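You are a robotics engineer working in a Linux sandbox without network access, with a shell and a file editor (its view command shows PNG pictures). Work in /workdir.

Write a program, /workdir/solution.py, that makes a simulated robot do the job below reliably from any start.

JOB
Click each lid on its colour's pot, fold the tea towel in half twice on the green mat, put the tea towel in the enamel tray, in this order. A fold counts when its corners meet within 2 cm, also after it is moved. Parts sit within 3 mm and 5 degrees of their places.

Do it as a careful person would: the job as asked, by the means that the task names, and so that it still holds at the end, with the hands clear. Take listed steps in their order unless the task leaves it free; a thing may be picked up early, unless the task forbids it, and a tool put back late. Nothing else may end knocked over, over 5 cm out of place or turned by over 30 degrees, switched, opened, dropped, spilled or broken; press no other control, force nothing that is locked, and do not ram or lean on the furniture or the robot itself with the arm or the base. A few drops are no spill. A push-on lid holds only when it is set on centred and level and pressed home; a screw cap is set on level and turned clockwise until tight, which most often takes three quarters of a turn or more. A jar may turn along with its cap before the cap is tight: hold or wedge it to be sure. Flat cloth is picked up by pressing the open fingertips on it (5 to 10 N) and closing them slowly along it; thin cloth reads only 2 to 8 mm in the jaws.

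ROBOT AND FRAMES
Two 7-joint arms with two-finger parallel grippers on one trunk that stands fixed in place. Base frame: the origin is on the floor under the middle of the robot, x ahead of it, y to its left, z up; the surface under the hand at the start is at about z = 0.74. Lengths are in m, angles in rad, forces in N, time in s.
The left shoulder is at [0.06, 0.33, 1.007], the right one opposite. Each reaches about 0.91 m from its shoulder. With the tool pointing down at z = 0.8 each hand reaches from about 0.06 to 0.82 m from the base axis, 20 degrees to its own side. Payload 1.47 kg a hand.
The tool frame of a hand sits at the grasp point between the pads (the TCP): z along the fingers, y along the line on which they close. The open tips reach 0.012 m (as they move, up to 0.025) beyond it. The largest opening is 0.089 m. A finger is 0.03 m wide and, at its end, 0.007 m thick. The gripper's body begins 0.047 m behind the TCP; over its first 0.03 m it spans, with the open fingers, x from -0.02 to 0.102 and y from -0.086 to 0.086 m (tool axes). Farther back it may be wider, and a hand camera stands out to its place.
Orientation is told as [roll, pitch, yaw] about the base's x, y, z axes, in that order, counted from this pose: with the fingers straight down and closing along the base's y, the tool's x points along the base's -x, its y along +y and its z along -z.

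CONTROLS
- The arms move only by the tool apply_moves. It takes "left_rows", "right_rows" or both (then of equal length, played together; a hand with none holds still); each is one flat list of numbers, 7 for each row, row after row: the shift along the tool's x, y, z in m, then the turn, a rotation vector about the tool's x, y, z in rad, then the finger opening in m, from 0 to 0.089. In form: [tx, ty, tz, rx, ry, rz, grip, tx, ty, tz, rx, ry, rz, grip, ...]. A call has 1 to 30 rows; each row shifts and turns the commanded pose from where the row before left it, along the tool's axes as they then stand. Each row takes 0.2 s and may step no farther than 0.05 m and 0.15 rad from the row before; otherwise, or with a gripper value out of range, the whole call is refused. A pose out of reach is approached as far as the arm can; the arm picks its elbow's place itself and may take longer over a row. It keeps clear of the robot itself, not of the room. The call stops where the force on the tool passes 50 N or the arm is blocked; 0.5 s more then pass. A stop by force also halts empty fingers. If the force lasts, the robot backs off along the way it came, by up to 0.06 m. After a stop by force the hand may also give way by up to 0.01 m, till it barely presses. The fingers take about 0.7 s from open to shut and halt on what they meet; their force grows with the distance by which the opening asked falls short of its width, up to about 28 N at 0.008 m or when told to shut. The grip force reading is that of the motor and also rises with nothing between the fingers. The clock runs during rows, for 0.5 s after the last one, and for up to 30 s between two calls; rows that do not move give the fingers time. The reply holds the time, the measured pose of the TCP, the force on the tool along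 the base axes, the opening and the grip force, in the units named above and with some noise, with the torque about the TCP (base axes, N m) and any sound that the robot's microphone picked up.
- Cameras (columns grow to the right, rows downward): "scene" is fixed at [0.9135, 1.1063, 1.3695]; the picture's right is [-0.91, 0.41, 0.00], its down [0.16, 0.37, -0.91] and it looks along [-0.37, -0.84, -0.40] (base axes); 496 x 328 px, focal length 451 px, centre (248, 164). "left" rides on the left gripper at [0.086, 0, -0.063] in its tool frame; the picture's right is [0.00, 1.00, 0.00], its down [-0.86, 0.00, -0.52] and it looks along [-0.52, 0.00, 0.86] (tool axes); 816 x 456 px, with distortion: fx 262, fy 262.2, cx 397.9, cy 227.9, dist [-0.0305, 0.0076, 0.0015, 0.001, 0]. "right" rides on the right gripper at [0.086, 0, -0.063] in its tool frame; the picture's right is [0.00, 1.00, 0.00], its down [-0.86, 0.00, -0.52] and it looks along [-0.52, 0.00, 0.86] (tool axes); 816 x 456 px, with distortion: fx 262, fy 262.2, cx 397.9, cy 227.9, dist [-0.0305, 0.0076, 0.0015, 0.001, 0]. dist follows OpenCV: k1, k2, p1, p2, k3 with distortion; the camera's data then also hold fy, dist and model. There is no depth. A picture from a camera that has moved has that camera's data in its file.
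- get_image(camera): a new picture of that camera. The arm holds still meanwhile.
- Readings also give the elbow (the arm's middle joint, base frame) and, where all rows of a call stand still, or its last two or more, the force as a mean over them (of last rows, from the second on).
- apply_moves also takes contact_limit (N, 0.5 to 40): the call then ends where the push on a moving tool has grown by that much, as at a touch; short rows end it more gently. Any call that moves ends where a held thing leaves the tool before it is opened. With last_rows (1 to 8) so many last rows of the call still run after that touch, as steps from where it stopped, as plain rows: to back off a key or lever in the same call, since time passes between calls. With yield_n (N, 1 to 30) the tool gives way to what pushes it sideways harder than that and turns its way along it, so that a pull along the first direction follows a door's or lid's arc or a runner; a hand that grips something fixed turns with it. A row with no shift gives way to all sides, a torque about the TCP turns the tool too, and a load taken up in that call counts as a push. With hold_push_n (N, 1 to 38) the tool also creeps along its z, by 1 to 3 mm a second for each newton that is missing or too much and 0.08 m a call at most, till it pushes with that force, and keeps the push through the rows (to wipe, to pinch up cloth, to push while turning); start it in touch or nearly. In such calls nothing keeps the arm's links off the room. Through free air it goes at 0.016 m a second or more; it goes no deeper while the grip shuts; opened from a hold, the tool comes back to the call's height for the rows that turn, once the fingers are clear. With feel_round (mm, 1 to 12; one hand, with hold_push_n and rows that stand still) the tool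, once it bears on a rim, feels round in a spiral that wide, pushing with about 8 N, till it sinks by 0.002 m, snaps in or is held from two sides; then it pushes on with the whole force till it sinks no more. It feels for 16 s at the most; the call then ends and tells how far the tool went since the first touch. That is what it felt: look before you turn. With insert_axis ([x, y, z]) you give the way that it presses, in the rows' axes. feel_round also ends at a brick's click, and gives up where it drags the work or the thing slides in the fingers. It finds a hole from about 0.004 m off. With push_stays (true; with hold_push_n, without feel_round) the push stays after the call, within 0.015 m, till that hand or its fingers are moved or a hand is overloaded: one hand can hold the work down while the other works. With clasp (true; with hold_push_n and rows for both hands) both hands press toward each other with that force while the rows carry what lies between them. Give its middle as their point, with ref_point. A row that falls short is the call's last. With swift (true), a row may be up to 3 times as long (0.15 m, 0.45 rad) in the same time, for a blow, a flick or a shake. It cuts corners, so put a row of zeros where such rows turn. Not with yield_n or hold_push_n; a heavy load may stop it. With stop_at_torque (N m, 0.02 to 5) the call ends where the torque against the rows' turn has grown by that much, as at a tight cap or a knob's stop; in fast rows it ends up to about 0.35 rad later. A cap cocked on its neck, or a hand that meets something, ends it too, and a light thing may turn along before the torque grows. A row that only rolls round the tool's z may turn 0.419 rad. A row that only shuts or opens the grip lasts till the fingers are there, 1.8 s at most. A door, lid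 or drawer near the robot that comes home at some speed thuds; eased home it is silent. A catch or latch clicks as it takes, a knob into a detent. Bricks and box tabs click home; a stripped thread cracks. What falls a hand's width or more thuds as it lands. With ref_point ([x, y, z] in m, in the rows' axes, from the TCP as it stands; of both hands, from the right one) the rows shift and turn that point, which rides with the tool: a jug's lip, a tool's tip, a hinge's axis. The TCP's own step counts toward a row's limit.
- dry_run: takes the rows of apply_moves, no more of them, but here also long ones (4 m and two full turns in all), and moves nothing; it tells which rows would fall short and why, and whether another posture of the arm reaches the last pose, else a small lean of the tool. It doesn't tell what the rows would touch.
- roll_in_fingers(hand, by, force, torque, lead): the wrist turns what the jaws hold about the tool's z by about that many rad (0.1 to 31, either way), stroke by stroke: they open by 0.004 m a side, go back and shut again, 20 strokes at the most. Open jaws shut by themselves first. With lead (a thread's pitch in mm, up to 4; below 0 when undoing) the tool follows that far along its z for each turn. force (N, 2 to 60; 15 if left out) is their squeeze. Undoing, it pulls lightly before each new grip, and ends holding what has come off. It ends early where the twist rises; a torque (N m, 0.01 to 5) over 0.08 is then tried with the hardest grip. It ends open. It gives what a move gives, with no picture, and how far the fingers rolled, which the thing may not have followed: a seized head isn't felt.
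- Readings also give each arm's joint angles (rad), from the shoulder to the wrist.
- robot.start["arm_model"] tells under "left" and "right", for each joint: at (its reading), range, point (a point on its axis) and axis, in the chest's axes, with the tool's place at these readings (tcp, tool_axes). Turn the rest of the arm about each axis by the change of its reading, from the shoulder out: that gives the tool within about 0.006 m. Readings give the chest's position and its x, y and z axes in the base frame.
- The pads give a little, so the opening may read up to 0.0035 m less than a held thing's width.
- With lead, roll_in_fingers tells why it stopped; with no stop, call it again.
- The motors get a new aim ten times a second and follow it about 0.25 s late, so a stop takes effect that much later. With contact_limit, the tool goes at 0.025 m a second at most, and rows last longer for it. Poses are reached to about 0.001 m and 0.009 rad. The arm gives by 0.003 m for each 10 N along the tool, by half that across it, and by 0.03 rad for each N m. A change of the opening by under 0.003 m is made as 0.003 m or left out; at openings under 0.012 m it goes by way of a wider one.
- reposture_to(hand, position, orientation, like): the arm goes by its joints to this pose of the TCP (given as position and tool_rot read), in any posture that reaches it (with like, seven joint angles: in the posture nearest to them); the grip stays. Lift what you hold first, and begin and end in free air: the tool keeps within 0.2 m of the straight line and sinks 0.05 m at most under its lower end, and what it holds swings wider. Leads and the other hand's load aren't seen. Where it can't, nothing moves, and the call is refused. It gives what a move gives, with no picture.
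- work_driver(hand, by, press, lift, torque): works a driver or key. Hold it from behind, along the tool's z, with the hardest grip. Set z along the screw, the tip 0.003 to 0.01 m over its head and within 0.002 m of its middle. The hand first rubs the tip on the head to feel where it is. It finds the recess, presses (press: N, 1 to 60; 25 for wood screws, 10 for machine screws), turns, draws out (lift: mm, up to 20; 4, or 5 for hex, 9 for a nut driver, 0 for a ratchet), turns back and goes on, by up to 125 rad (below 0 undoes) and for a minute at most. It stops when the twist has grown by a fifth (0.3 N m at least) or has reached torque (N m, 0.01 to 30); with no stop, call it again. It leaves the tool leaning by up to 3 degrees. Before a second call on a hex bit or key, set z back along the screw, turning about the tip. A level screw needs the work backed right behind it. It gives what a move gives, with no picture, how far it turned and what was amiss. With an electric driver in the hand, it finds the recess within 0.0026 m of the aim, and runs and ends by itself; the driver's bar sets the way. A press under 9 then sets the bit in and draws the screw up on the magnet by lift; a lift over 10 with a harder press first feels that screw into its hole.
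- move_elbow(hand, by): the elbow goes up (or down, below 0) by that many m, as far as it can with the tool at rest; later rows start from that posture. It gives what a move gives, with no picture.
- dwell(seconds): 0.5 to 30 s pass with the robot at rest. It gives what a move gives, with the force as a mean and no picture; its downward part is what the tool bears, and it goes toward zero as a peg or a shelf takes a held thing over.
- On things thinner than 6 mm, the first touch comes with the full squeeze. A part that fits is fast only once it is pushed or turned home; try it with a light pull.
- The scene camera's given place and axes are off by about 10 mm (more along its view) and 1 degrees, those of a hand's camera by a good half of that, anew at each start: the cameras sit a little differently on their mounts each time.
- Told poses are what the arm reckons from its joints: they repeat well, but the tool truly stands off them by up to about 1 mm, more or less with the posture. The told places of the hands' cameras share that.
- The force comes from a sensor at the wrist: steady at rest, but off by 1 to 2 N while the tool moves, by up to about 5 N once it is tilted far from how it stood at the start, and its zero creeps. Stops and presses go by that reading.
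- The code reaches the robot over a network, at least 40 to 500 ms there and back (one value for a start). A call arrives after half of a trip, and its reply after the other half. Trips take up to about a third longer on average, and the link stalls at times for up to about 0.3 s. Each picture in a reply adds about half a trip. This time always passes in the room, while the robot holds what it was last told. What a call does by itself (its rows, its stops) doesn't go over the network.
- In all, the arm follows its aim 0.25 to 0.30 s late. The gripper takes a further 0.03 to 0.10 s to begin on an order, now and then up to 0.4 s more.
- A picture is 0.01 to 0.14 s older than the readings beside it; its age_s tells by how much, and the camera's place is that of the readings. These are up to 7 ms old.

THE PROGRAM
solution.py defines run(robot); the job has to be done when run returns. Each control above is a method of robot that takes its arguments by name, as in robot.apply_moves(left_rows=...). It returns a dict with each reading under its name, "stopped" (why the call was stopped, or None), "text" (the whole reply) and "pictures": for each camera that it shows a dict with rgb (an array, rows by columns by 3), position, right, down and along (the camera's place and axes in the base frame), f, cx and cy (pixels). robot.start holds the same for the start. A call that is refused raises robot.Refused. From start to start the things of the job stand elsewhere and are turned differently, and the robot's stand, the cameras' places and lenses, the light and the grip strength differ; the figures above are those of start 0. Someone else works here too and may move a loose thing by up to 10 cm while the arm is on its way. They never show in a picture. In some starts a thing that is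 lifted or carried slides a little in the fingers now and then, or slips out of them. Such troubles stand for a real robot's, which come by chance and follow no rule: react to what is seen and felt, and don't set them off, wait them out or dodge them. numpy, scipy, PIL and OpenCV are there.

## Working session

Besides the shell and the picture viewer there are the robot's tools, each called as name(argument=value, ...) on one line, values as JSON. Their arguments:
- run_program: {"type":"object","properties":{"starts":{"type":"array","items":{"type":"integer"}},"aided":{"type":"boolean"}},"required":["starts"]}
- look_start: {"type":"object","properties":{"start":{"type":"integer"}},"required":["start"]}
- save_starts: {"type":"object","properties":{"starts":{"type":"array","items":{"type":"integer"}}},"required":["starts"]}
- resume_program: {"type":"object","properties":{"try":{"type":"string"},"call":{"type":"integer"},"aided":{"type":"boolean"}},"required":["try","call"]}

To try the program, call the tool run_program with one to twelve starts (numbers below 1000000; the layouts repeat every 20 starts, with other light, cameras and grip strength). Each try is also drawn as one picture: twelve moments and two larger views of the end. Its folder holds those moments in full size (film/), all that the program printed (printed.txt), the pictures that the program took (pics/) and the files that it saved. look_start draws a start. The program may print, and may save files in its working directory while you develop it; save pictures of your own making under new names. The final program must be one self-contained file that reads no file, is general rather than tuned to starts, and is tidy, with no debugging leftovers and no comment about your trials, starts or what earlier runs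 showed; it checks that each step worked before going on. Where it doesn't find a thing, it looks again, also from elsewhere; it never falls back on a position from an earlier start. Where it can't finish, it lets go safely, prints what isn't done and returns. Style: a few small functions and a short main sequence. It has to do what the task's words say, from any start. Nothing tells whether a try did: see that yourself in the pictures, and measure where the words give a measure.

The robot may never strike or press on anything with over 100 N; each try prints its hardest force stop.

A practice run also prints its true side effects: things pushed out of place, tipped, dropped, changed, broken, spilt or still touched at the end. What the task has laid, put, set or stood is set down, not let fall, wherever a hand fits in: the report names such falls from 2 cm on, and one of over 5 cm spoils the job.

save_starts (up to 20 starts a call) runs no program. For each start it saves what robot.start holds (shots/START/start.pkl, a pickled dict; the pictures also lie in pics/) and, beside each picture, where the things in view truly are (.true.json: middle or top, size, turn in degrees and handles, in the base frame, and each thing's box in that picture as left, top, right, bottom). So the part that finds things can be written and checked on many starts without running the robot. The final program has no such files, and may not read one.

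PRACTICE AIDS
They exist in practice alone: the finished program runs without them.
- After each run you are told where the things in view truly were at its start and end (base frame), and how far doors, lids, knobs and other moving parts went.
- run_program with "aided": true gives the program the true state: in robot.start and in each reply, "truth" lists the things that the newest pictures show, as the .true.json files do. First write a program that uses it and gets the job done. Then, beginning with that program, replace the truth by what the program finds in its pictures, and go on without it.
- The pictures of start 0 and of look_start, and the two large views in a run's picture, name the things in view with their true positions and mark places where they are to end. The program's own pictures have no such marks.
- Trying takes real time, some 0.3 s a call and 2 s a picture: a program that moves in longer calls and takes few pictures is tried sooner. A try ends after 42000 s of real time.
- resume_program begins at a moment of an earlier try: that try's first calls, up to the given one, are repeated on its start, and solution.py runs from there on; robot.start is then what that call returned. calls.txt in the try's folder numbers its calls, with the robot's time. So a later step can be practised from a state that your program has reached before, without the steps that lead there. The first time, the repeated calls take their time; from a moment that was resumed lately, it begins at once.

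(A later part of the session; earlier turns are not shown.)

```bash
cd /workdir; cat src/2_sight.py src/3_round_sight.py
```

```text
# ---------------------------------------------------------------- cameras

MAT_TINT = np.array([-0.44, -0.17])     # log(red / green), log(blue / green) under white light
CELL = 0.002                            # the grain of plans drawn from pictures


class View:
    """A hand camera's picture and geometry; mount (shift, turn) and cast are the camera's errors."""

    def __init__(self, picture, mount, cast):
        self.rgb = picture['rgb']
        self.lens = np.array([[picture['f'], 0, picture['cx']], [0, picture['fy'], picture['cy']], [0, 0, 1.0]])
        self.dist = np.array(picture['dist'], float)
        self.told_axes = Rot.from_matrix(np.array([picture[k] for k in ('right', 'down', 'along')]).T).as_matrix()
        self.told_place = np.array(picture['position'], float)
        self.correct(mount)
        smooth = cv2.GaussianBlur(self.rgb.astype(np.float32), (0, 0), 0.8)
        self.light = smooth[..., 1]
        self.tint = np.log((smooth[..., ::2] + 4) / (smooth[..., 1:2] + 4)) - cast
        red, blue = np.moveaxis(self.tint + cast, -1, 0)
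        self.mat = biggest(closed((red < -0.2) & (blue < 0.15) & (blue - red > 0.12) & (self.light > 25), 1))
        self.mat_tints = (self.tint + cast)[self.mat]

    def correct(self, mount):
        self.place = self.told_place + self.told_axes @ mount[:3]
        self.axes = self.told_axes @ Rot.from_rotvec(mount[3:]).as_matrix()

    def pixel(self, points):
        local = (np.asarray(points, float) - self.place) @ self.axes
        x, y = np.moveaxis(np.clip(local[..., :2] / np.maximum(local[..., 2:], 1e-6), -2.2, 2.2), -1, 0)
        k1, k2, p1, p2, k3 = self.dist
        r2 = x * x + y * y
        radial = 1 + r2 * (k1 + r2 * (k2 + r2 * k3))
        u = x * radial + 2 * p1 * x * y + p2 * (r2 + 2 * x * x)
        v = y * radial + p1 * (r2 + 2 * y * y) + 2 * p2 * x * y
        return np.stack([u, v], -1) * np.diag(self.lens)[:2] + self.lens[:2, 2]

    def rays(self, pixels):
        flat = cv2.undistortPoints(np.asarray(pixels, float).reshape(-1, 1, 2), self.lens, self.dist)[:, 0]
        return np.c_[flat, np.ones(len(flat))]

    def ground(self, rays, z):
        way = rays @ self.axes.T
        return self.place[:2] + way[:, :2] * (z - self.place[2]) / np.minimum(way[:, 2:], -1e-3)

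    def read(self, image, xy, z):
        """The values of an image (of this picture's shape) at points of a level plane."""
        pixels = self.pixel(np.concatenate([xy, np.full_like(xy[..., :1], z)], -1))
        return sample(image, pixels)


def sample(image, pixels):
    spots = np.asarray(pixels, np.float32).reshape(len(pixels), -1, 2)
    values = cv2.remap(image.astype(np.float32), spots, None, cv2.INTER_LINEAR)
    return values.reshape(pixels.shape[:-1] + image.shape[2:])


def grid(low, high, cell):
    return np.stack(np.meshgrid(*[np.arange(a, b, cell) for a, b in zip(low, high)], indexing='ij'), -1)


def morphed(mask, how, radius):
    ball = cv2.getStructuringElement(cv2.MORPH_ELLIPSE, (2 * radius + 1,) * 2)
    return cv2.morphologyEx(mask.astype(np.uint8), how, ball) > 0


def closed(mask, radius):
    return morphed(mask, cv2.MORPH_CLOSE, radius)


def opened(mask, radius):
    return morphed(mask, cv2.MORPH_OPEN, radius)


def biggest(mask):
    count, labels, stats, _ = cv2.connectedComponentsWithStats(mask.astype(np.uint8), connectivity=4)
    return labels == 1 + np.argmax(stats[1:, 4]) if count > 1 else mask


def border(mask):
    """The (column, row) points round a mask's one patch."""
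    found = cv2.findContours(mask.astype(np.uint8), cv2.RETR_EXTERNAL, cv2.CHAIN_APPROX_NONE)[0]
    return max(found, key=len)[:, 0].astype(float) if found else np.zeros((0, 2))


def area(outline):
    return cv2.contourArea(outline.astype(np.float32))


def long_axis(outline):
    """The direction (leftward) of the longer side of the least rectangle round an outline."""
    _, (a, b), turn = cv2.minAreaRect(outline.astype(np.float32))
    along = towards(np.radians(turn) + (PI / 2 if b > a else 0))
    return along * np.sign(along[1] or 1)


def softened(misfit):
    """Residuals for a least-squares fit that outliers hardly pull."""
    return np.sign(misfit) * np.sqrt(np.log1p(misfit ** 2))


def mat_edge(view):
    """Rays to the points where the mat meets wood."""
    points = border(view.mat)
    if len(points) < 50:
        return np.zeros((0, 3))
    normal = unit(np.roll(points, -4, 0) - np.roll(points, 4, 0))[:, ::-1] * [-1, 1]
    steps = np.arange(-4, 5.01, 0.5)
    colours = sample(view.rgb, points[:, None] + steps[:, None] * normal[:, None])
    redness = colours[..., 0] - colours[..., 1]
    inner, outer = redness[:, :3].mean(1), redness[:, -3:].mean(1)
    share = np.clip((redness - inner[:, None]) / np.maximum(outer - inner, 1)[:, None], 0, 1)
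    edge = points + (steps[-1] + 0.25 - 0.5 * share.sum(1))[:, None] * normal
    red, green, blue = (colours[:, -3:].mean(1) + 4).T
    half = np.array(view.mat.shape[::-1]) / 2
    good = (red > 1.12 * green) & (green > 1.15 * blue) & (outer - inner > 25) & (abs(points - half) < half - 7).all(1)
    return view.rays(edge[good][::2]) if good.any() else np.zeros((0, 3))


def calibrate(rig, views):
    """Fits the mat's place and the cameras' errors to the mat as seen in [(hand, view), ...]."""
    edges = [mat_edge(view) for _, view in views]
    cells = grid((0, -1), (1.3, 0.7), 0.004)
    green = biggest(opened(np.max([view.read(view.mat, cells, TABLE) > 0.5 for _, view in views], 0), 3))
    if green.sum() < 5000:
        raise Unfinished('the green mat is not in sight')
    middle, _, turn = cv2.minAreaRect(cells[green].astype(np.float32))
    x = np.r_[np.zeros(12), middle, (np.radians(turn) + PI / 4) % (PI / 2) - PI / 4, 0, 0]
    spread = np.tile([0.005] * 3 + [0.01] * 3, 2)

    def cost(x, scale):
        misfit = []
        for (hand, view), rays in zip(views, edges):
            k = HANDS.index(hand)
            view.correct(x[6 * k:6 * k + 6])
            points = view.ground(rays, TABLE)
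            off = (abs((points - x[12:14]) @ np.c_[towards(x[14]), across(towards(x[14]))]) - MAT_HALF).max(1)
            distance = np.hypot(norm(points - view.place[:2], axis=1), view.place[2] - TABLE)
            misfit.append(off * 0.4 / distance - x[15 + k])
        return np.r_[0.5 * softened(np.concatenate(misfit) / scale), x[:12] / spread, x[15:] / 0.0003]

    for scale in (0.01, 0.003, 0.001, 0.0005):
        x = least_squares(cost, x, x_scale=0.003, max_nfev=15, args=(scale,)).x
    rig.mount, rig.mat = {'left': x[:6], 'right': x[6:12]}, x[12:14]
    for hand in HANDS:
        rig.cast[hand] = np.median(np.concatenate([view.mat_tints for own, view in views if own == hand]), 0) - MAT_TINT


# ---------------------------------------------------------------- seeing the lids, the pots and the tray

TINTS = {'wood': (0.21, -0.31), 'mat': MAT_TINT, 'plain': (0, 0),
         'pink': (0.35, 0.2), 'green': (-0.5, -0.47), 'red': (0.8, -0.03)}
COLOURS = 'red', 'green', 'pink', 'white', 'black'
Round = namedtuple('Round', 'radius height z')      # z: the usual height of its middle
LID, POT = Round(0.021, 0.016, 0.757), Round(0.0175, 0.026, 0.776)
PITCH = 0.056                                       # from pot to pot in the rack
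TRAY_HALF, TRAY_FLOOR, TRAY_RIM = np.array([0.15, 0.1175]), 0.753, 0.774
RING = towards(np.arange(96) * PI / 48).T


def colour_masks(view):
    """For each of TINTS and COLOURS, the pixels that show it."""
    nearest = np.argmin([norm(view.tint - tint, axis=-1) for tint in TINTS.values()], 0)
    nearest[(view.light < 35) & (norm(view.tint, axis=-1) < 0.3)] = list(TINTS).index('plain')
    masks = {name: nearest == k for k, name in enumerate(TINTS)}
    return dict(masks, white=masks['plain'] & (view.light > 85), black=masks['plain'] & (view.light < 135))


def rims(pose, shape):
    """Points round both rims of a cylinder; its pose is [x, y, z, turn about x, turn about y]."""
    points = np.c_[np.r_[RING, RING] * shape.radius, np.repeat([0.5, -0.5], len(RING)) * shape.height]
    return Rot.from_rotvec([*pose[3:], 0]).apply(points) + pose[:3]


def outline_reach(view, own, behind, points, span):
    """Directions in the picture, and how far along each the thing near these points reaches."""
    ways, pixels = RING[::2], view.pixel(points)
    edge = pixels[np.argmax(pixels @ ways.T, 0)]
    steps = np.arange(-span - 2.5, span + 2.6, 0.5)
    lines = edge[:, None] + steps[:, None] * ways[:, None]
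    colours = sample(view.rgb, lines)
    change = norm(colours[:, 6:-4] - colours[:, 4:-6], axis=2)
    rating = change * sample(own, lines)[:, :-10] * sample(behind, lines)[:, 10:]
    best = rating.argmax(1)[:, None]
    weight = np.maximum(change - np.take_along_axis(change, best, 1) / 2, 0) * (abs(np.arange(change.shape[1]) - best) <= 3)
    reach = (edge * ways).sum(1) + weight @ steps[5:-5] / np.maximum(weight.sum(1), 1e-6)
    return ways[rating.max(1) > 5], reach[rating.max(1) > 5]


def fit_round(view, colour, shape, guess, spread):
    """The pose of a lid or pot near a guess, and the share of its outline that bears it out."""
    masks = colour_masks(view)
    own, behind = masks[colour], ~masks[colour] & ~masks['black']
    scaled = np.zeros(5)
    for span, scale in ((0.01, 2), (0.005, 1), (0.002, 0.5)):
        span = np.ceil(span * view.lens[0, 0] / norm(view.place - guess[:3]))
        ways, reach = outline_reach(view, own, behind, rims(guess + scaled * spread, shape), span)

        def misfit(x):
            return (view.pixel(rims(guess + x * spread, shape)) @ ways.T).max(0) - reach

        scaled = least_squares(lambda x: np.r_[softened(misfit(x) / scale), x], scaled, max_nfev=20).x
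    return guess + scaled * spread, np.sum(abs(misfit(scaled)) < 1) / 48


def spot_scores(plans, shape):
    """For each colour and cell, how well a round thing of this shape explains the plans of all views."""
    radius = norm(grid((-0.036, -0.036), (0.037, 0.037), CELL), axis=-1)
    inside, around = radius < shape.radius - 0.003, abs(radius - shape.radius - 0.01) < 0.004
    kernel = inside / inside.sum() - 1.3 * around / around.sum()
    return {colour: np.min([cv2.filter2D(plan[colour], -1, kernel) for plan in plans], 0) for colour in COLOURS}


def find_set(views, middle):
    """Where the pots and the loose lids are around this point, each as {colour: xy}."""
    cells = grid(middle - [0.2, 0.36], middle + [0.25, 0.36], CELL)
    masks = [colour_masks(view) for view in views]
    pots, lids = [spot_scores([{colour: view.read(mask[colour], cells, shape.z) for colour in COLOURS}
                               for view, mask in zip(views, masks)], shape) for shape in (POT, LID)]
    any_pot = np.max(list(pots.values()), 0).clip(0)

    def rack(angle):
        slots = np.round(np.outer(np.arange(-2, 3), towards(angle)) * PITCH / CELL).astype(int)
        total = sum(np.roll(any_pot, -slot, (0, 1)) for slot in slots)
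        return total.max(), (slots + np.unravel_index(total.argmax(), total.shape)) % total.shape

    score, slots = max(map(rack, np.arange(0, PI, 0.015)), key=lambda found: found[0])
    if score < 2:
        return {}, {}
    slots = tuple(slots.T)
    order = linear_sum_assignment([-pots[colour][slots] for colour in COLOURS])[1]
    loose = norm(cells[:, :, None] - cells[slots], axis=-1).min(-1) > 0.03
    lids = {colour: (score * loose).ravel() for colour, score in lids.items()}
    return (dict(zip(COLOURS, cells[slots][order])),
            {colour: cells.reshape(-1, 2)[score.argmax()] for colour, score in lids.items() if score.max() > 0.35})


def fit_rectangle(outline, half, guess):
    """[x, y, heading of its first axis] of the rectangle of this half size that an outline follows best."""
    def misfit(x):
        local = (outline - x[:2]) @ np.c_[towards(x[2]), across(towards(x[2]))]
        return softened((abs(local) - half).max(1) / 0.002)

    return least_squares(misfit, guess, x_scale=0.003).x


def find_tray(view):
    """The middle of the tray and the direction of its length (leftward), or None."""
    cells = grid(view.place[:2] - 0.35, view.place[:2] + 0.35, CELL)
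    white = opened(closed(view.read(colour_masks(view)['white'], cells, TRAY_RIM) > 0.5, 2), 8)
    for patch in cv2.findContours(white.astype(np.uint8), cv2.RETR_EXTERNAL, cv2.CHAIN_APPROX_NONE)[0]:
        outline = cells[patch[:, 0, 1], patch[:, 0, 0]]
        if abs(area(outline) / (4 * TRAY_HALF.prod()) - 1) < 0.15:
            x = fit_rectangle(outline, TRAY_HALF, np.r_[outline.mean(0), heading(long_axis(outline))])
            return x[:2], towards(x[2])
    return None
```

```bash
cd /workdir; cat src/4_towel_sight.py src/5_lids.py
```

```text
# ---------------------------------------------------------------- seeing the towel

LONG, SHORT = 0.433, 0.313      # the towel's edges
STRIPES = 0.038                 # how far its pairs of stripes run from the short edges
Tip = namedtuple('Tip', 'index place inward sharp clean long_edge')


def towel_outline(view, middle, half, z, mat):
    """The towel's outline within a box, anticlockwise and evenly spaced; empty if it isn't there."""
    cells = grid(middle - half, middle + half, CELL)
    red, blue = view.tint[..., 0], view.tint[..., 1]
    yellow = opened((blue < -0.22) & (red > -0.12) & (red < -0.41 * blue) & (view.light > 20), 1)
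    yellow = view.read(yellow, cells, z) > 0.5
    not_mat = view.read((red > -0.15) & (view.light > 12), cells, z) > 0.5
    on_mat = (abs(cells - mat) < MAT_HALF - 0.008).all(-1) & (cells[..., 1] < mat[1] + 0.28)
    body = biggest(closed(yellow, 6))
    nearby = morphed(body, cv2.MORPH_DILATE, 20)
    mask = biggest(opened(closed(not_mat & np.where(on_mat, nearby, body) | body & yellow, 1), 1))
    if mask.sum() * CELL ** 2 < 0.005:
        return np.zeros((0, 2))
    points = cells[0, 0] + border(mask)[:, ::-1] * CELL
    points = (points + np.roll(points, 1, 0) + np.roll(points, -1, 0)) / 3
    run = np.cumsum(norm(points - np.roll(points, 1, 0), axis=1))
    points = np.stack([np.interp(np.arange(0, run[-1], CELL), run, p, period=run[-1]) for p in points.T], 1)
    return points if cv2.contourArea(points.astype(np.float32), True) > 0 else points[::-1]


def fit_line(points):
    """Middle, direction (first to last) and scatter of points along a line."""
    middle = points.mean(0)
    _, sizes, axes = np.linalg.svd(points - middle, full_matrices=False)
    return middle, axes[0] * np.sign(axes[0] @ (points[-1] - points[0])), sizes[1] / np.sqrt(len(points))


def striped(view, corner, short_edge, long_edge):
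    """0 to 1: how clearly the stripes run beside this edge of a corner."""
    spots = grid((0.006, -0.03), (0.04, 0.031), CELL) + [0, STRIPES]
    redness = np.median(view.read(view.tint[..., 0], corner + spots @ [short_edge, long_edge], TABLE + 0.004), 0)
    return np.clip((redness[10:21].mean() - max(redness[:7].mean(), redness[-6:].mean())) / 0.08, 0, 1)


def tips(outline, view):
    """The points that jut out; 'clean' rates each as a true corner that lies flat."""
    def opening(span):
        ahead, behind = unit(np.roll(outline, -span, 0) - outline), unit(np.roll(outline, span, 0) - outline)
        return (heading(behind.T) - heading(ahead.T)) % (2 * PI), unit(ahead + behind)

    jut, inward = 0.7 * opening(10)[0] + 0.3 * opening(25)[0], opening(15)[1]
    found = []
    for i in np.flatnonzero((jut < 2.55) & (jut == np.min([np.roll(jut, k) for k in range(-14, 15)], 0))):
        (p, a, scatter_a), (q, b, scatter_b) = [
            fit_line(np.take(outline, i + way * np.arange(4, 22), 0, mode='wrap')) for way in (1, -1)]
        square, long_edge, corner = bell(a @ b, 0.35), a, outline[i]
        if square > 0.1:
            corner = p + a * np.linalg.solve(np.c_[a, -b], q - p)[0]
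            square *= bell(max(scatter_a, scatter_b), 0.0025) * bell(norm(corner - outline[i]), 0.015)
            marks = striped(view, corner, a, b), striped(view, corner, b, a)
            square, long_edge = square * abs(marks[0] - marks[1]), b if marks[0] > marks[1] else a
        found.append(Tip(i, outline[i], inward[i], np.clip(2.55 - jut[i], 0, 1), square, long_edge))
    return found


def lies_beyond(outline, pair):
    """Whether the towel lies on the far side of the line between two tips."""
    return (outline.mean(0) - pair['left'].place) @ across(pair['right'].place - pair['left'].place) > 0


def best_pair(outline, found):
    """The tips for the two hands: the ends of a long edge if possible, else far-flung ones."""
    def rating(pair):
        left, right = pair['left'], pair['right']
        span, way = norm(right.place - left.place), unit(right.place - left.place)
        overreach = sum(max(norm(from_shoulder(hand, pinch_point(pair[hand]))) - 0.71, 0) for hand in HANDS)
        if span < 0.33 or overreach > 0.04 or way[1] > -0.3:
            return 0
        between = np.roll(outline, -left.index, 0)[:(right.index - left.index) % len(outline)]
        straight = bell(np.percentile(abs((between - left.place) @ across(way)), 80), 0.02)
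        pointing = left.clean * bell(norm(left.long_edge - way), 0.3) + right.clean * bell(norm(right.long_edge + way), 0.3)
        edge = (3 if lies_beyond(outline, pair) else 1.5) * pointing + 2 * straight
        return edge * bell(span - 0.42, 0.09) + 0.2 * (left.sharp + right.sharp) + 8 * (min(span, 0.5) - 0.38) - 20 * overreach

    pair = max(({'left': left, 'right': right} for left in found for right in found), key=rating, default=None)
    return pair if pair and rating(pair) > 0.3 else None


def pinch_point(tip, inset=0.024):
    return tip.place + inset * tip.inward


Sheet = namedtuple('Sheet', 'middle along length widths near far')


def as_sheet(outline):
    """The outline taken as a rectangle: 'along' is its long axis (leftward), and 'widths' and 'near'
    give its width and its near edge's points at even steps from the right end to the left."""
    along = long_axis(outline)
    away = -across(along)
    s, t = outline @ along, outline @ away
    ends = np.percentile(s, [4, 96])
    stations = np.linspace(ends[0] + 0.025, ends[1] - 0.025, 21)
    near, far = np.array([[f(t[abs(s - k) < 0.003]) for k in stations] for f in (np.min, np.max)])
    middle = ends.mean() * along + np.median(near + far) / 2 * away
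    edges = [np.outer(stations, along) + np.outer(edge, away) for edge in (near, far)]
    return Sheet(middle, along, ends[1] - ends[0], far - near, *edges)


def exit_point(outline, start, way):
    """Where the line from start along way leaves the outline."""
    close = abs((outline - start) @ across(way)) < 0.012
    reach = (outline[close] - start) @ way
    return start + way * np.median(reach[reach > reach.max() - 0.01])


def sheet_corners(outline):
    """The corners of a spread towel as {(hand, edge): (tip, inward, shortfall)}; edge is -1 near, 1 far.
    The shortfall is how far the tip stays inside the rectangle that the towel's edges mark."""
    sheet = as_sheet(outline)
    x = fit_rectangle(outline, [LONG / 2, SHORT / 2], np.r_[sheet.middle, heading(sheet.along)])
    found = {}
    for hand in HANDS:
        for edge in (-1, 1):
            sideways, forward = SIDE[hand] * towards(x[2]), -edge * across(towards(x[2]))
            outward = unit(sideways + forward)
            beyond = (outline - x[:2] - sideways * LONG / 2 - forward * SHORT / 2) @ outward
            found[hand, edge] = outline[beyond > beyond.max() - 0.002].mean(0), -outward, -beyond.max()
    return found


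# ---------------------------------------------------------------- first look, and the lids

LID_YAW = 1.5 * PI      # the camera then looks along the table, away from the light
UNDER_TCP = 0.0172      # how far below the TCP the middle of a held lid is
SEATED = 0.789          # the middle of a lid that sits on its pot


def survey(rig):
    """Finds the mat and calibrates both hand cameras on it."""
    views = [(hand, View(rig.robot.start['pictures'][hand], np.zeros(6), 0)) for hand in HANDS]

    def look(left, right):
        rig.go({'left': [left], 'right': [right]}, swift=True)
        views.extend((hand, rig.view(hand)) for hand in HANDS)

    look(at('left', (0.4, 0.33), 1.1, PI, np.array([0.2, 0])), at('right', (0.45, -0.22), 1.15, -PI, np.array([0.35, 0])))
    calibrate(rig, views)
    look(at('left', rig.mat + [-0.18, 0.39], 0.95, PI / 2), camera_over(rig.mat + [-0.1, -0.05], 0.47, -PI / 2))
    look(camera_over(rig.mat + [-0.03, 0.28], 0.45, PI), camera_over(rig.mat + [-0.05, -0.12], 0.45, -PI))
    look(at('left', rig.mat + [-0.18, 0.57], 0.95, 1.5 * PI), camera_over(rig.mat + [-0.1, -0.1], 0.4, -1.5 * PI))
    calibrate(rig, views)


def look_down(rig, xy, height, yaw=LID_YAW, tip=0.45):
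    """The left camera's view from that high above a point."""
    clear = rig.nudged('left', z=max(0, 0.85 - rig.pose('left')[2]))
    rig.go({'left': [clear, camera_over(xy, height, yaw, tip)]}, swift=True)
    return rig.view('left')


def look_for_set(rig, wanted):
    """The pots and the loose lids; looks from elsewhere too while a wanted lid isn't found."""
    for shift in ((-0.15, 0.49), (-0.1, 0.42), (-0.05, 0.58), (0.05, 0.4)):
        middle = rig.mat + shift
        pots, lids = find_set([look_down(rig, middle + [0, y], 0.36) for y in (0.1, -0.05)], middle)
        if pots and all(colour in lids for colour in wanted):
            break
    if not pots:
        raise Unfinished('the pots are not in sight')
    return pots, lids


def look_closely(rig, colour, shape, xy, yaw=LID_YAW):
    """The exact place of a lid or pot, seen from straight above; None if it is no longer there."""
    view = look_down(rig, xy, shape.z + 0.17 - TABLE, yaw, 0.25)
    pose, share = fit_round(view, colour, shape, np.r_[xy, shape.z, 0, 0], np.array([0.02, 0.02, 0.005, 0, 0]))
    return pose[:2] if share > 0.6 else None


def true_up(rig, pots):
    """Corrects the left camera's place by seeing one pot from opposite sides."""
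    for colour in ('pink', 'red', 'green'):
        turned, usual = [look_closely(rig, colour, POT, pots[colour], yaw) for yaw in (LID_YAW - PI, LID_YAW)]
        if turned is not None and usual is not None:
            rig.mount['left'][:3] += rig.view('left').told_axes.T @ np.r_[turned - usual, 0] / 2
            return


def roomy_yaw(xy, lids, pots):
    """The yaw at which the open fingers round this lid keep clear of the other lids and the rack."""
    finger = grid((-0.015, 0.028), (0.016, 0.037), 0.005).reshape(-1, 2)

    def rating(yaw):
        points = xy + np.r_[finger, -finger] @ [towards(yaw), across(towards(yaw))]
        room = [norm(points - place, axis=1).min() - radius
                for places, radius in ((lids, LID.radius), (pots, 0.036)) for place in places]
        return min(*room, 0.007) - 0.001 * abs(yaw - LID_YAW)

    return max(LID_YAW + np.arange(-12, 4) * 0.2, key=rating)


def touch_down(rig, xy, z, force):
    """Lowers the left hand toward z until it meets something; gives the height that it reached."""
    rig.go({'left': [at('left', xy, z, rig.pose('left')[3])]}, step=0.003, contact_limit=force)
    return rig.pose('left')[2]


def holds_lid(rig):
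    return rig.grip['left'] < 2 * LID.radius and abs(rig.gap('left') - 0.043) < 0.005


def pick_lid(rig, colour, xy, yaw):
    """Picks up a lid; gives how far it sits from the TCP toward the yaw, or None unless it is held level."""
    rig.go({'left': [at('left', xy, z, yaw) for z in (0.83, 0.797)]}, grip=0.056)
    if touch_down(rig, xy, TABLE + 0.018, 3) > 0.778:
        return None
    rig.go({'left': [at('left', xy, rig.pose('left')[2] + 0.0025, yaw)]})
    rig.fingers(['left'], [0.048, 0.03])
    offset = (xy - rig.pose('left')[:2]) @ towards(yaw)
    rig.go({'left': [at('left', xy, 0.81, yaw)]}, step=0.02)
    guess = np.r_[rig.pose('left')[:3] - [0, 0, UNDER_TCP], 0, 0]
    pose, share = fit_round(rig.view('left'), colour, LID, guess, np.array([0.004, 0.004, 0.003, 0.3, 0.3]))
    level = share > 0.25 and norm(pose[3:]) < 0.1 and norm((pose - guess)[:3]) < 0.007
    return offset if holds_lid(rig) and level and rig.gap('left') < 0.0434 else None


def carry_lid(rig, xy, yaw, pots):
    """Carries the lid there, no higher than the pots on its way require."""
    start = rig.pose('left')
    path = np.linspace(start, at('left', xy, 0.8, yaw), int(norm(start[:2] - xy) / 0.025) + 2)
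    path[:, 2] = [0.828 if min(norm(pose[:2] - pot) for pot in pots) < 0.075 else 0.81 for pose in path]
    return rig.go({'left': list(path)}) and holds_lid(rig)


def release_lid(rig):
    rig.fingers(['left'], [0.056])
    rig.go({'left': [rig.nudged('left', z=0.03)]}, step=0.02)


def set_lid_down(rig, xy, pots):
    """Sets the lid down flat, to be picked up anew."""
    if carry_lid(rig, xy, LID_YAW, pots):
        touch_down(rig, xy, TABLE + 0.02, 6)
    release_lid(rig)


def seat_lid(rig, xy):
    """Lowers the lid on to its pot, feeling round if it meets the rim; tells whether it sits."""
    rig.go({'left': [at('left', xy, 0.819, rig.pose('left')[3])]})
    if touch_down(rig, xy, SEATED + UNDER_TCP - 0.005, 4) > SEATED + UNDER_TCP + 0.003:
        rig.play({'left': [[0] * 6 + [rig.grip['left']]] * 3}, hold_push_n=10, feel_round=4)
    return abs(rig.pose('left')[2] - SEATED - UNDER_TCP) < 0.0035


def press_lid(rig, xy, snaps):
    """Presses on the lid with the fingertips until it clicks; tells whether it did."""
    for force in (20, 38):
        if rig.snaps == snaps:
            rig.fingers(['left'], [0.02])
            rig.go({'left': [at('left', xy, SEATED + 0.038, rig.pose('left')[3])]})
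            rig.play({'left': [[0] * 6 + [0.02]] * 8}, hold_push_n=force)
    return rig.snaps > snaps


def fit_lid(rig, colour, pots, lids, flat_places):
    """One go at clicking a lid on its pot; one that isn't held level is set down flat instead."""
    pot = look_closely(rig, colour, POT, pots[colour])
    lid = None if pot is None else look_closely(rig, colour, LID, lids[colour])
    if lid is None:
        return False
    others = [place for other, place in lids.items() if other != colour]
    offset = pick_lid(rig, colour, lid, roomy_yaw(lid, others, pots.values()))
    if offset is not None:
        flat_places.append(lid)
        yaw = LID_YAW + heading(long_axis(np.array(list(pots.values())))) - PI / 2
        aim, snaps = pot - offset * towards(yaw), rig.snaps
        if carry_lid(rig, aim, yaw, pots.values()) and (seat_lid(rig, aim) or rig.snaps > snaps):
            release_lid(rig)
            return press_lid(rig, pot, snaps)
    if holds_lid(rig):
        free = [place for place in flat_places if all(norm(place - other) > 0.055 for other in others)]
        set_lid_down(rig, min(free, key=lambda place: norm(place - rig.pose('left')[:2])), pots.values())
    else:
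        release_lid(rig)
    return False


def click_lids(rig):
    """Clicks each lid on its pot, the ones near the middle of the rack first."""
    due, flat_places = set(COLOURS), [rig.mat + [-0.17, 0.26], rig.mat + [-0.05, 0.26]]
    pots, lids = look_for_set(rig, due)
    true_up(rig, pots)
    for _ in range(20):
        middle = np.mean(list(pots.values()), 0)
        colour = min(due & set(lids), key=lambda name: norm(lids[name] - middle), default=None)
        if colour and fit_lid(rig, colour, pots, lids, flat_places):
            due.remove(colour)
            del lids[colour]
        else:
            pots, lids = look_for_set(rig, due)
        if not due:
            return
    raise Unfinished('not clicked on: the ' + ', '.join(sorted(due)) + ' lid')
```

```bash
cd /workdir; cat src/6_towel.py
```

```text
# ---------------------------------------------------------------- handling the towel

def work_spot(rig):
    """Where the middle of the towel's near edge is laid: on the mat and in reach of both hands."""
    return max(rig.mat[0] - MAT_HALF[0] + 0.02, 0.37), np.clip(-0.2, rig.mat[1] + 0.02, rig.mat[1] + 0.07)


def look_at_mat(rig):
    """Lifts both hands clear; gives the towel's outline and the view."""
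    aims = {'left': at('left', rig.mat + [-0.1, 0.5], 1.02, PI),
            'right': camera_over([max(rig.mat[0] - 0.05, 0.46), rig.mat[1]], 0.5, -PI)}
    rig.go({hand: [rig.nudged(hand, z=max(0, 0.9 - rig.pose(hand)[2])), aims[hand]] for hand in HANDS},
           grip=OPEN, swift=True)
    view = rig.view('right')
    return towel_outline(view, rig.mat, MAT_HALF + 0.1, TABLE + 0.003, rig.mat), view


def squeeze(rig, hands, opening, force):
    """Presses the open fingertips on the cloth and closes them slowly."""
    gaps = [opening, *np.arange(opening, 0.0135, -0.005), 0, 0, 0, 0]
    rig.grip.update(dict.fromkeys(hands, 0))
    rows = [[0.0002 * (-1) ** k, 0, 0, 0, 0, 0, gap] for k, gap in enumerate(gaps)]
    rig.play(dict.fromkeys(hands, rows), hold_push_n=force)


def widen(rig, outward, opening, force=6):
    """Presses the fingertips on the cloth and parts them: one stays, one strokes it {hand: outward}."""
    rows = {}
    for hand, way in outward.items():
        pose = rig.pose(hand)
        gaps = np.r_[[rig.grip[hand]] * 3, np.linspace(max(rig.grip[hand] + 0.005, 0.014), opening, 10), opening]
        path = np.c_[np.outer(gaps / 2, way), -0.0115 * (gaps / 0.085) ** 3] @ tool_axes(pose[3], pose[4:])
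        path[1::2, 0] += 0.0002
        rows[hand] = np.c_[np.diff(path, axis=0), np.zeros((len(gaps) - 1, 3)), gaps[1:]]
    rig.grip.update(dict.fromkeys(outward, opening))
    rig.play(rows, hold_push_n=force)
    rig.go({hand: [rig.pose(hand) + [0, 0, 0.04, 0, 0, 0]] for hand in outward})


def come_down(rig, poses, opening):
    rig.go({hand: [at(hand, pose, pose[2] + 0.06, pose[3])] for hand, pose in poses.items()}, grip=opening, swift=True)
    rig.go({hand: [pose] for hand, pose in poses.items()}, step=0.03)


def pinch(rig, spots, opening=0.045, force=7):
    """Pinches up the cloth at {hand: (xy, yaw)}; tells whether every hand got some."""
    come_down(rig, {hand: touching(hand, xy, TABLE + 0.03, yaw) for hand, (xy, yaw) in spots.items()}, opening)
    squeeze(rig, spots, opening, force)
    return rig.holds(*spots)


def smooth(rig, corners):
    """Pulls the creases out of corners {hand: (tip, inward, _)}, then strokes their tips flat."""
    outward = {hand: -inward for hand, (_, inward, _) in corners.items()}
    for inset, opening, tilt in ((0.028, 0.045, 0), (0.04, 0.014, 0.035)):
        poses = {}
        for hand, (tip, inward, _) in corners.items():
            yaw = yaw_closing_along(hand, heading(inward), tip)
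            poses[hand] = touching(hand, tip + inset * inward, TABLE + 0.029, yaw, -0.035 * inward)
            poses[hand][4:] -= tilt * inward
        come_down(rig, poses, opening)
        widen(rig, outward, 0.085)


def pinch_tips(rig, found, turn):
    """Pinches {hand: tip}, a little deeper after a miss; the wrists keep room for a later turn."""
    for inset in (0.024, 0.033):
        pinch(rig, {hand: (pinch_point(tip, inset), yaw_closing_along(hand, heading(tip.inward), tip.place, turn))
                    for hand, tip in found.items() if not rig.holds(hand)})
        if rig.holds(*found):
            return True
    return False


def let_go(rig, hands, onward=(0, 0)):
    rig.fingers(hands, [0.015, 0.028])
    rig.go({hand: [rig.nudged(hand, *onward, 0.03)] for hand in hands}, step=0.015)


def put_down(rig):
    """Lowers whatever cloth is still held on to the mat and opens the hands."""
    for hand in HANDS:
        pose = rig.pose(hand)
        if rig.holds(hand) and pose[2] > TABLE + 0.06:
            spot = [work_spot(rig)[0] + 0.1, rig.mat[1] + 0.12 * SIDE[hand]]
            rig.go({hand: [at(hand, spot, pose[2], pose[3]), at(hand, spot, TABLE + 0.045, pose[3])]})
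    shut = [hand for hand in HANDS if rig.grip[hand] == 0]
    if shut:
        let_go(rig, shut)


def drag_out(rig, tip):
    """Lifts the towel by one tip, so that it falls open, and trails it along the mat."""
    turn = (PI / 2 - heading(tip.inward) + PI / 2) % PI - PI / 2
    if pinch_tips(rig, {'right': tip}, turn):
        x, y, yaw = work_spot(rig)[0] + 0.1, rig.mat[1], rig.pose('right')[3]
        lift = [rig.nudged('right', z=0.02), at('right', (tip.place + rig.mat) / 2, 1.05, yaw),
                at('right', (x + 0.04, y + 0.23), 1.31, yaw + turn)]
        path = ((x + 0.04, y + 0.23), 1.27), ((x, y - 0.24), 0.8), ((x, y - 0.27), 0.775)
        if rig.go({'right': lift}):
            rig.go({'right': [at('right', spot, z, yaw + turn) for spot, z in path]})
    put_down(rig)


def lay_out(rig, depth, slack, way):
    """Lifts what both hands hold, draws it taut and lays it on the mat, moving along x that way (1 or -1)."""
    left, right = rig.pose('left'), rig.pose('right')
    span, turn = norm(left[:2] - right[:2]) - 0.012, PI / 2 - heading(left - right)
    yaw = {'left': left[3] + turn, 'right': right[3] + turn}

    def poses(*path):
        return {hand: [at(hand, (x, middle + SIDE[hand] * span / 2), z, yaw[hand]) for x, z in path]
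                for hand in HANDS}

    (near, middle), closer = work_spot(rig), 0.006 * unit(left - right)[:2]
    ways = poses((near + 0.05, TABLE + depth + 0.09))
    for hand in HANDS:
        ways[hand][:0] = [rig.nudged(hand, *(-SIDE[hand] * closer), height) for height in (0.015, 0.08)]
    if not rig.go(ways) or not rig.holds(*HANDS):
        return False
    rig.go({'right': [rig.nudged('right', y=-0.09)]}, step=0.005, contact_limit=2)
    span = rig.pose('left')[1] - rig.pose('right')[1] - slack
    if span > 0.43 and depth > SHORT / 2:
        depth -= 0.04
    farthest = 0.06 + np.sqrt(0.85 ** 2 - (middle - 0.13) ** 2)
    start, end = (near - 0.11, near + depth) if way > 0 else (min(near + depth + 0.135, farthest), near + 0.025)
    top = TABLE + depth + 0.035
    path = (start, top + 0.04), (start + 0.01 * way, top), (end - 0.04 * way, TABLE + 0.055), (end, TABLE + 0.034)
    if not rig.holds(*HANDS) or not rig.go(poses(*path)) or not rig.holds(*HANDS):
        return False
    if way > 0:
        let_go(rig, HANDS, (0.025, 0))
    else:
        widen(rig, {hand: across(towards(yaw[hand])) * np.sign(np.sin(yaw[hand])) for hand in HANDS}, 0.055)
    rig.free_edge = -way
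    return True


def free_edge(rig, sheet):
    return sheet.near if rig.free_edge < 0 else sheet.far


def lies_flat(rig, outline):
    sheet = as_sheet(outline)
    return (abs(sheet.length - LONG) < 0.015 and sheet.along[1] > 0.9 and sheet.widths.min() > SHORT - 0.035
            and fit_line(free_edge(rig, sheet))[2] < 0.005)


def smoothed(rig, outline):
    """Smooths the corners of the spread towel; gives its outline once they all lie square, else None."""
    due = sheet_corners(outline)
    for _ in range(3):
        for edge in (-1, 1):
            corners = {hand: due[hand, edge] for hand in HANDS if (hand, edge) in due}
            if corners:
                smooth(rig, corners)
        outline, _ = look_at_mat(rig)
        if not len(outline) or not lies_flat(rig, outline):
            return None
        due = {key: corner for key, corner in sheet_corners(outline).items() if corner[2] > 0.009}
        if not due:
            return outline
    return None


def spread(rig, tangled):
    """Spreads the towel on the mat and gives its outline; a tangled one is first shaken out."""
    pair, turn_over = None, False
    for _ in range(12):
        outline, view = look_at_mat(rig)
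        if not len(outline):
            continue
        if lies_flat(rig, outline) and not turn_over:
            outline, turn_over = smoothed(rig, outline), True
            if outline is not None:
                return outline
            continue
        found = tips(outline, view)
        pair = None if tangled or pair and area(outline) < 0.05 else best_pair(outline, found)
        if pair:
            neat = area(outline) > 0.095 and lies_beyond(outline, pair) and not turn_over
            if pinch_tips(rig, pair, PI / 2 - heading(pair['left'].place - pair['right'].place)):
                lay_out(rig, SHORT - 0.03, 0.01, -1 if neat else 1)
            put_down(rig)
        else:
            drag_out(rig, max(found, key=lambda tip: tip.clean + 2 * norm(tip.place - outline.mean(0))
                              - 20 * max(norm(from_shoulder('right', pinch_point(tip))) - 0.71, 0)))
        tangled = turn_over = False
    raise Unfinished('the towel could not be spread out')


def fold_first(rig, outline):
    """Lifts the towel by the ends of its long middle line and lays it down doubled."""
    sheet = as_sheet(outline)
    middle = free_edge(rig, sheet) + rig.free_edge * across(sheet.along) * SHORT / 2
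    turn = PI / 2 - heading(sheet.along)
    spots = {}
    for hand, end in zip(HANDS, (middle[-3:], middle[:3])):
        outward = SIDE[hand] * sheet.along
        xy = exit_point(outline, end.mean(0), outward) - 0.022 * outward
        spots[hand] = xy, yaw_closing_along(hand, heading(across(outward)), xy, turn)
    done = pinch(rig, spots) and lay_out(rig, SHORT / 2 - 0.01, 0.005, 1)
    put_down(rig)
    return done


def middle_line(outline):
    """Both ends (right, left) of the line that runs along the middle of a folded towel."""
    sheet = as_sheet(outline)
    middle, along, _ = fit_line((sheet.near + sheet.far) / 2)
    return exit_point(outline, middle, -along), exit_point(outline, middle, along)


def astride(centre, along, height, apart=0.049):
    """Poses of both hands on a line across the towel, the left one nearer; they lean to keep apart."""
    tilt, poses = np.clip(1.6 * (centre[0] - 0.5), 0, 0.16), {}
    for hand in HANDS:
        outward, lean = SIDE[hand] * across(along), 0.25 + SIDE[hand] * tilt
        yaw = heading(along) - PI + SIDE[hand] * PI / 2
        poses[hand] = at(hand, centre + apart * outward, TABLE + height + 0.015 * np.sin(lean), yaw, -lean * outward)
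    return poses


def go_both(rig, *stops, **options):
    return rig.go({hand: [poses[hand] for poses in stops] for hand in HANDS}, **options)


def gather(rig, hands, opening, grip):
    """Pinches up a ridge of all layers; the fingers ease off the mat before they shut."""
    gaps = np.r_[[opening] * 2, np.linspace(opening, 0.021, 12), 0.021]
    rig.play(dict.fromkeys(hands, [[0.0002 * (-1) ** k, 0, 0, 0, 0, 0, gap] for k, gap in enumerate(gaps)]), hold_push_n=8)
    rig.go({hand: [rig.pose(hand) + [0, 0, 0.0035, 0, 0, 0]] for hand in hands}, grip=0.021)
    rig.fingers(hands, [0.014, grip])
```

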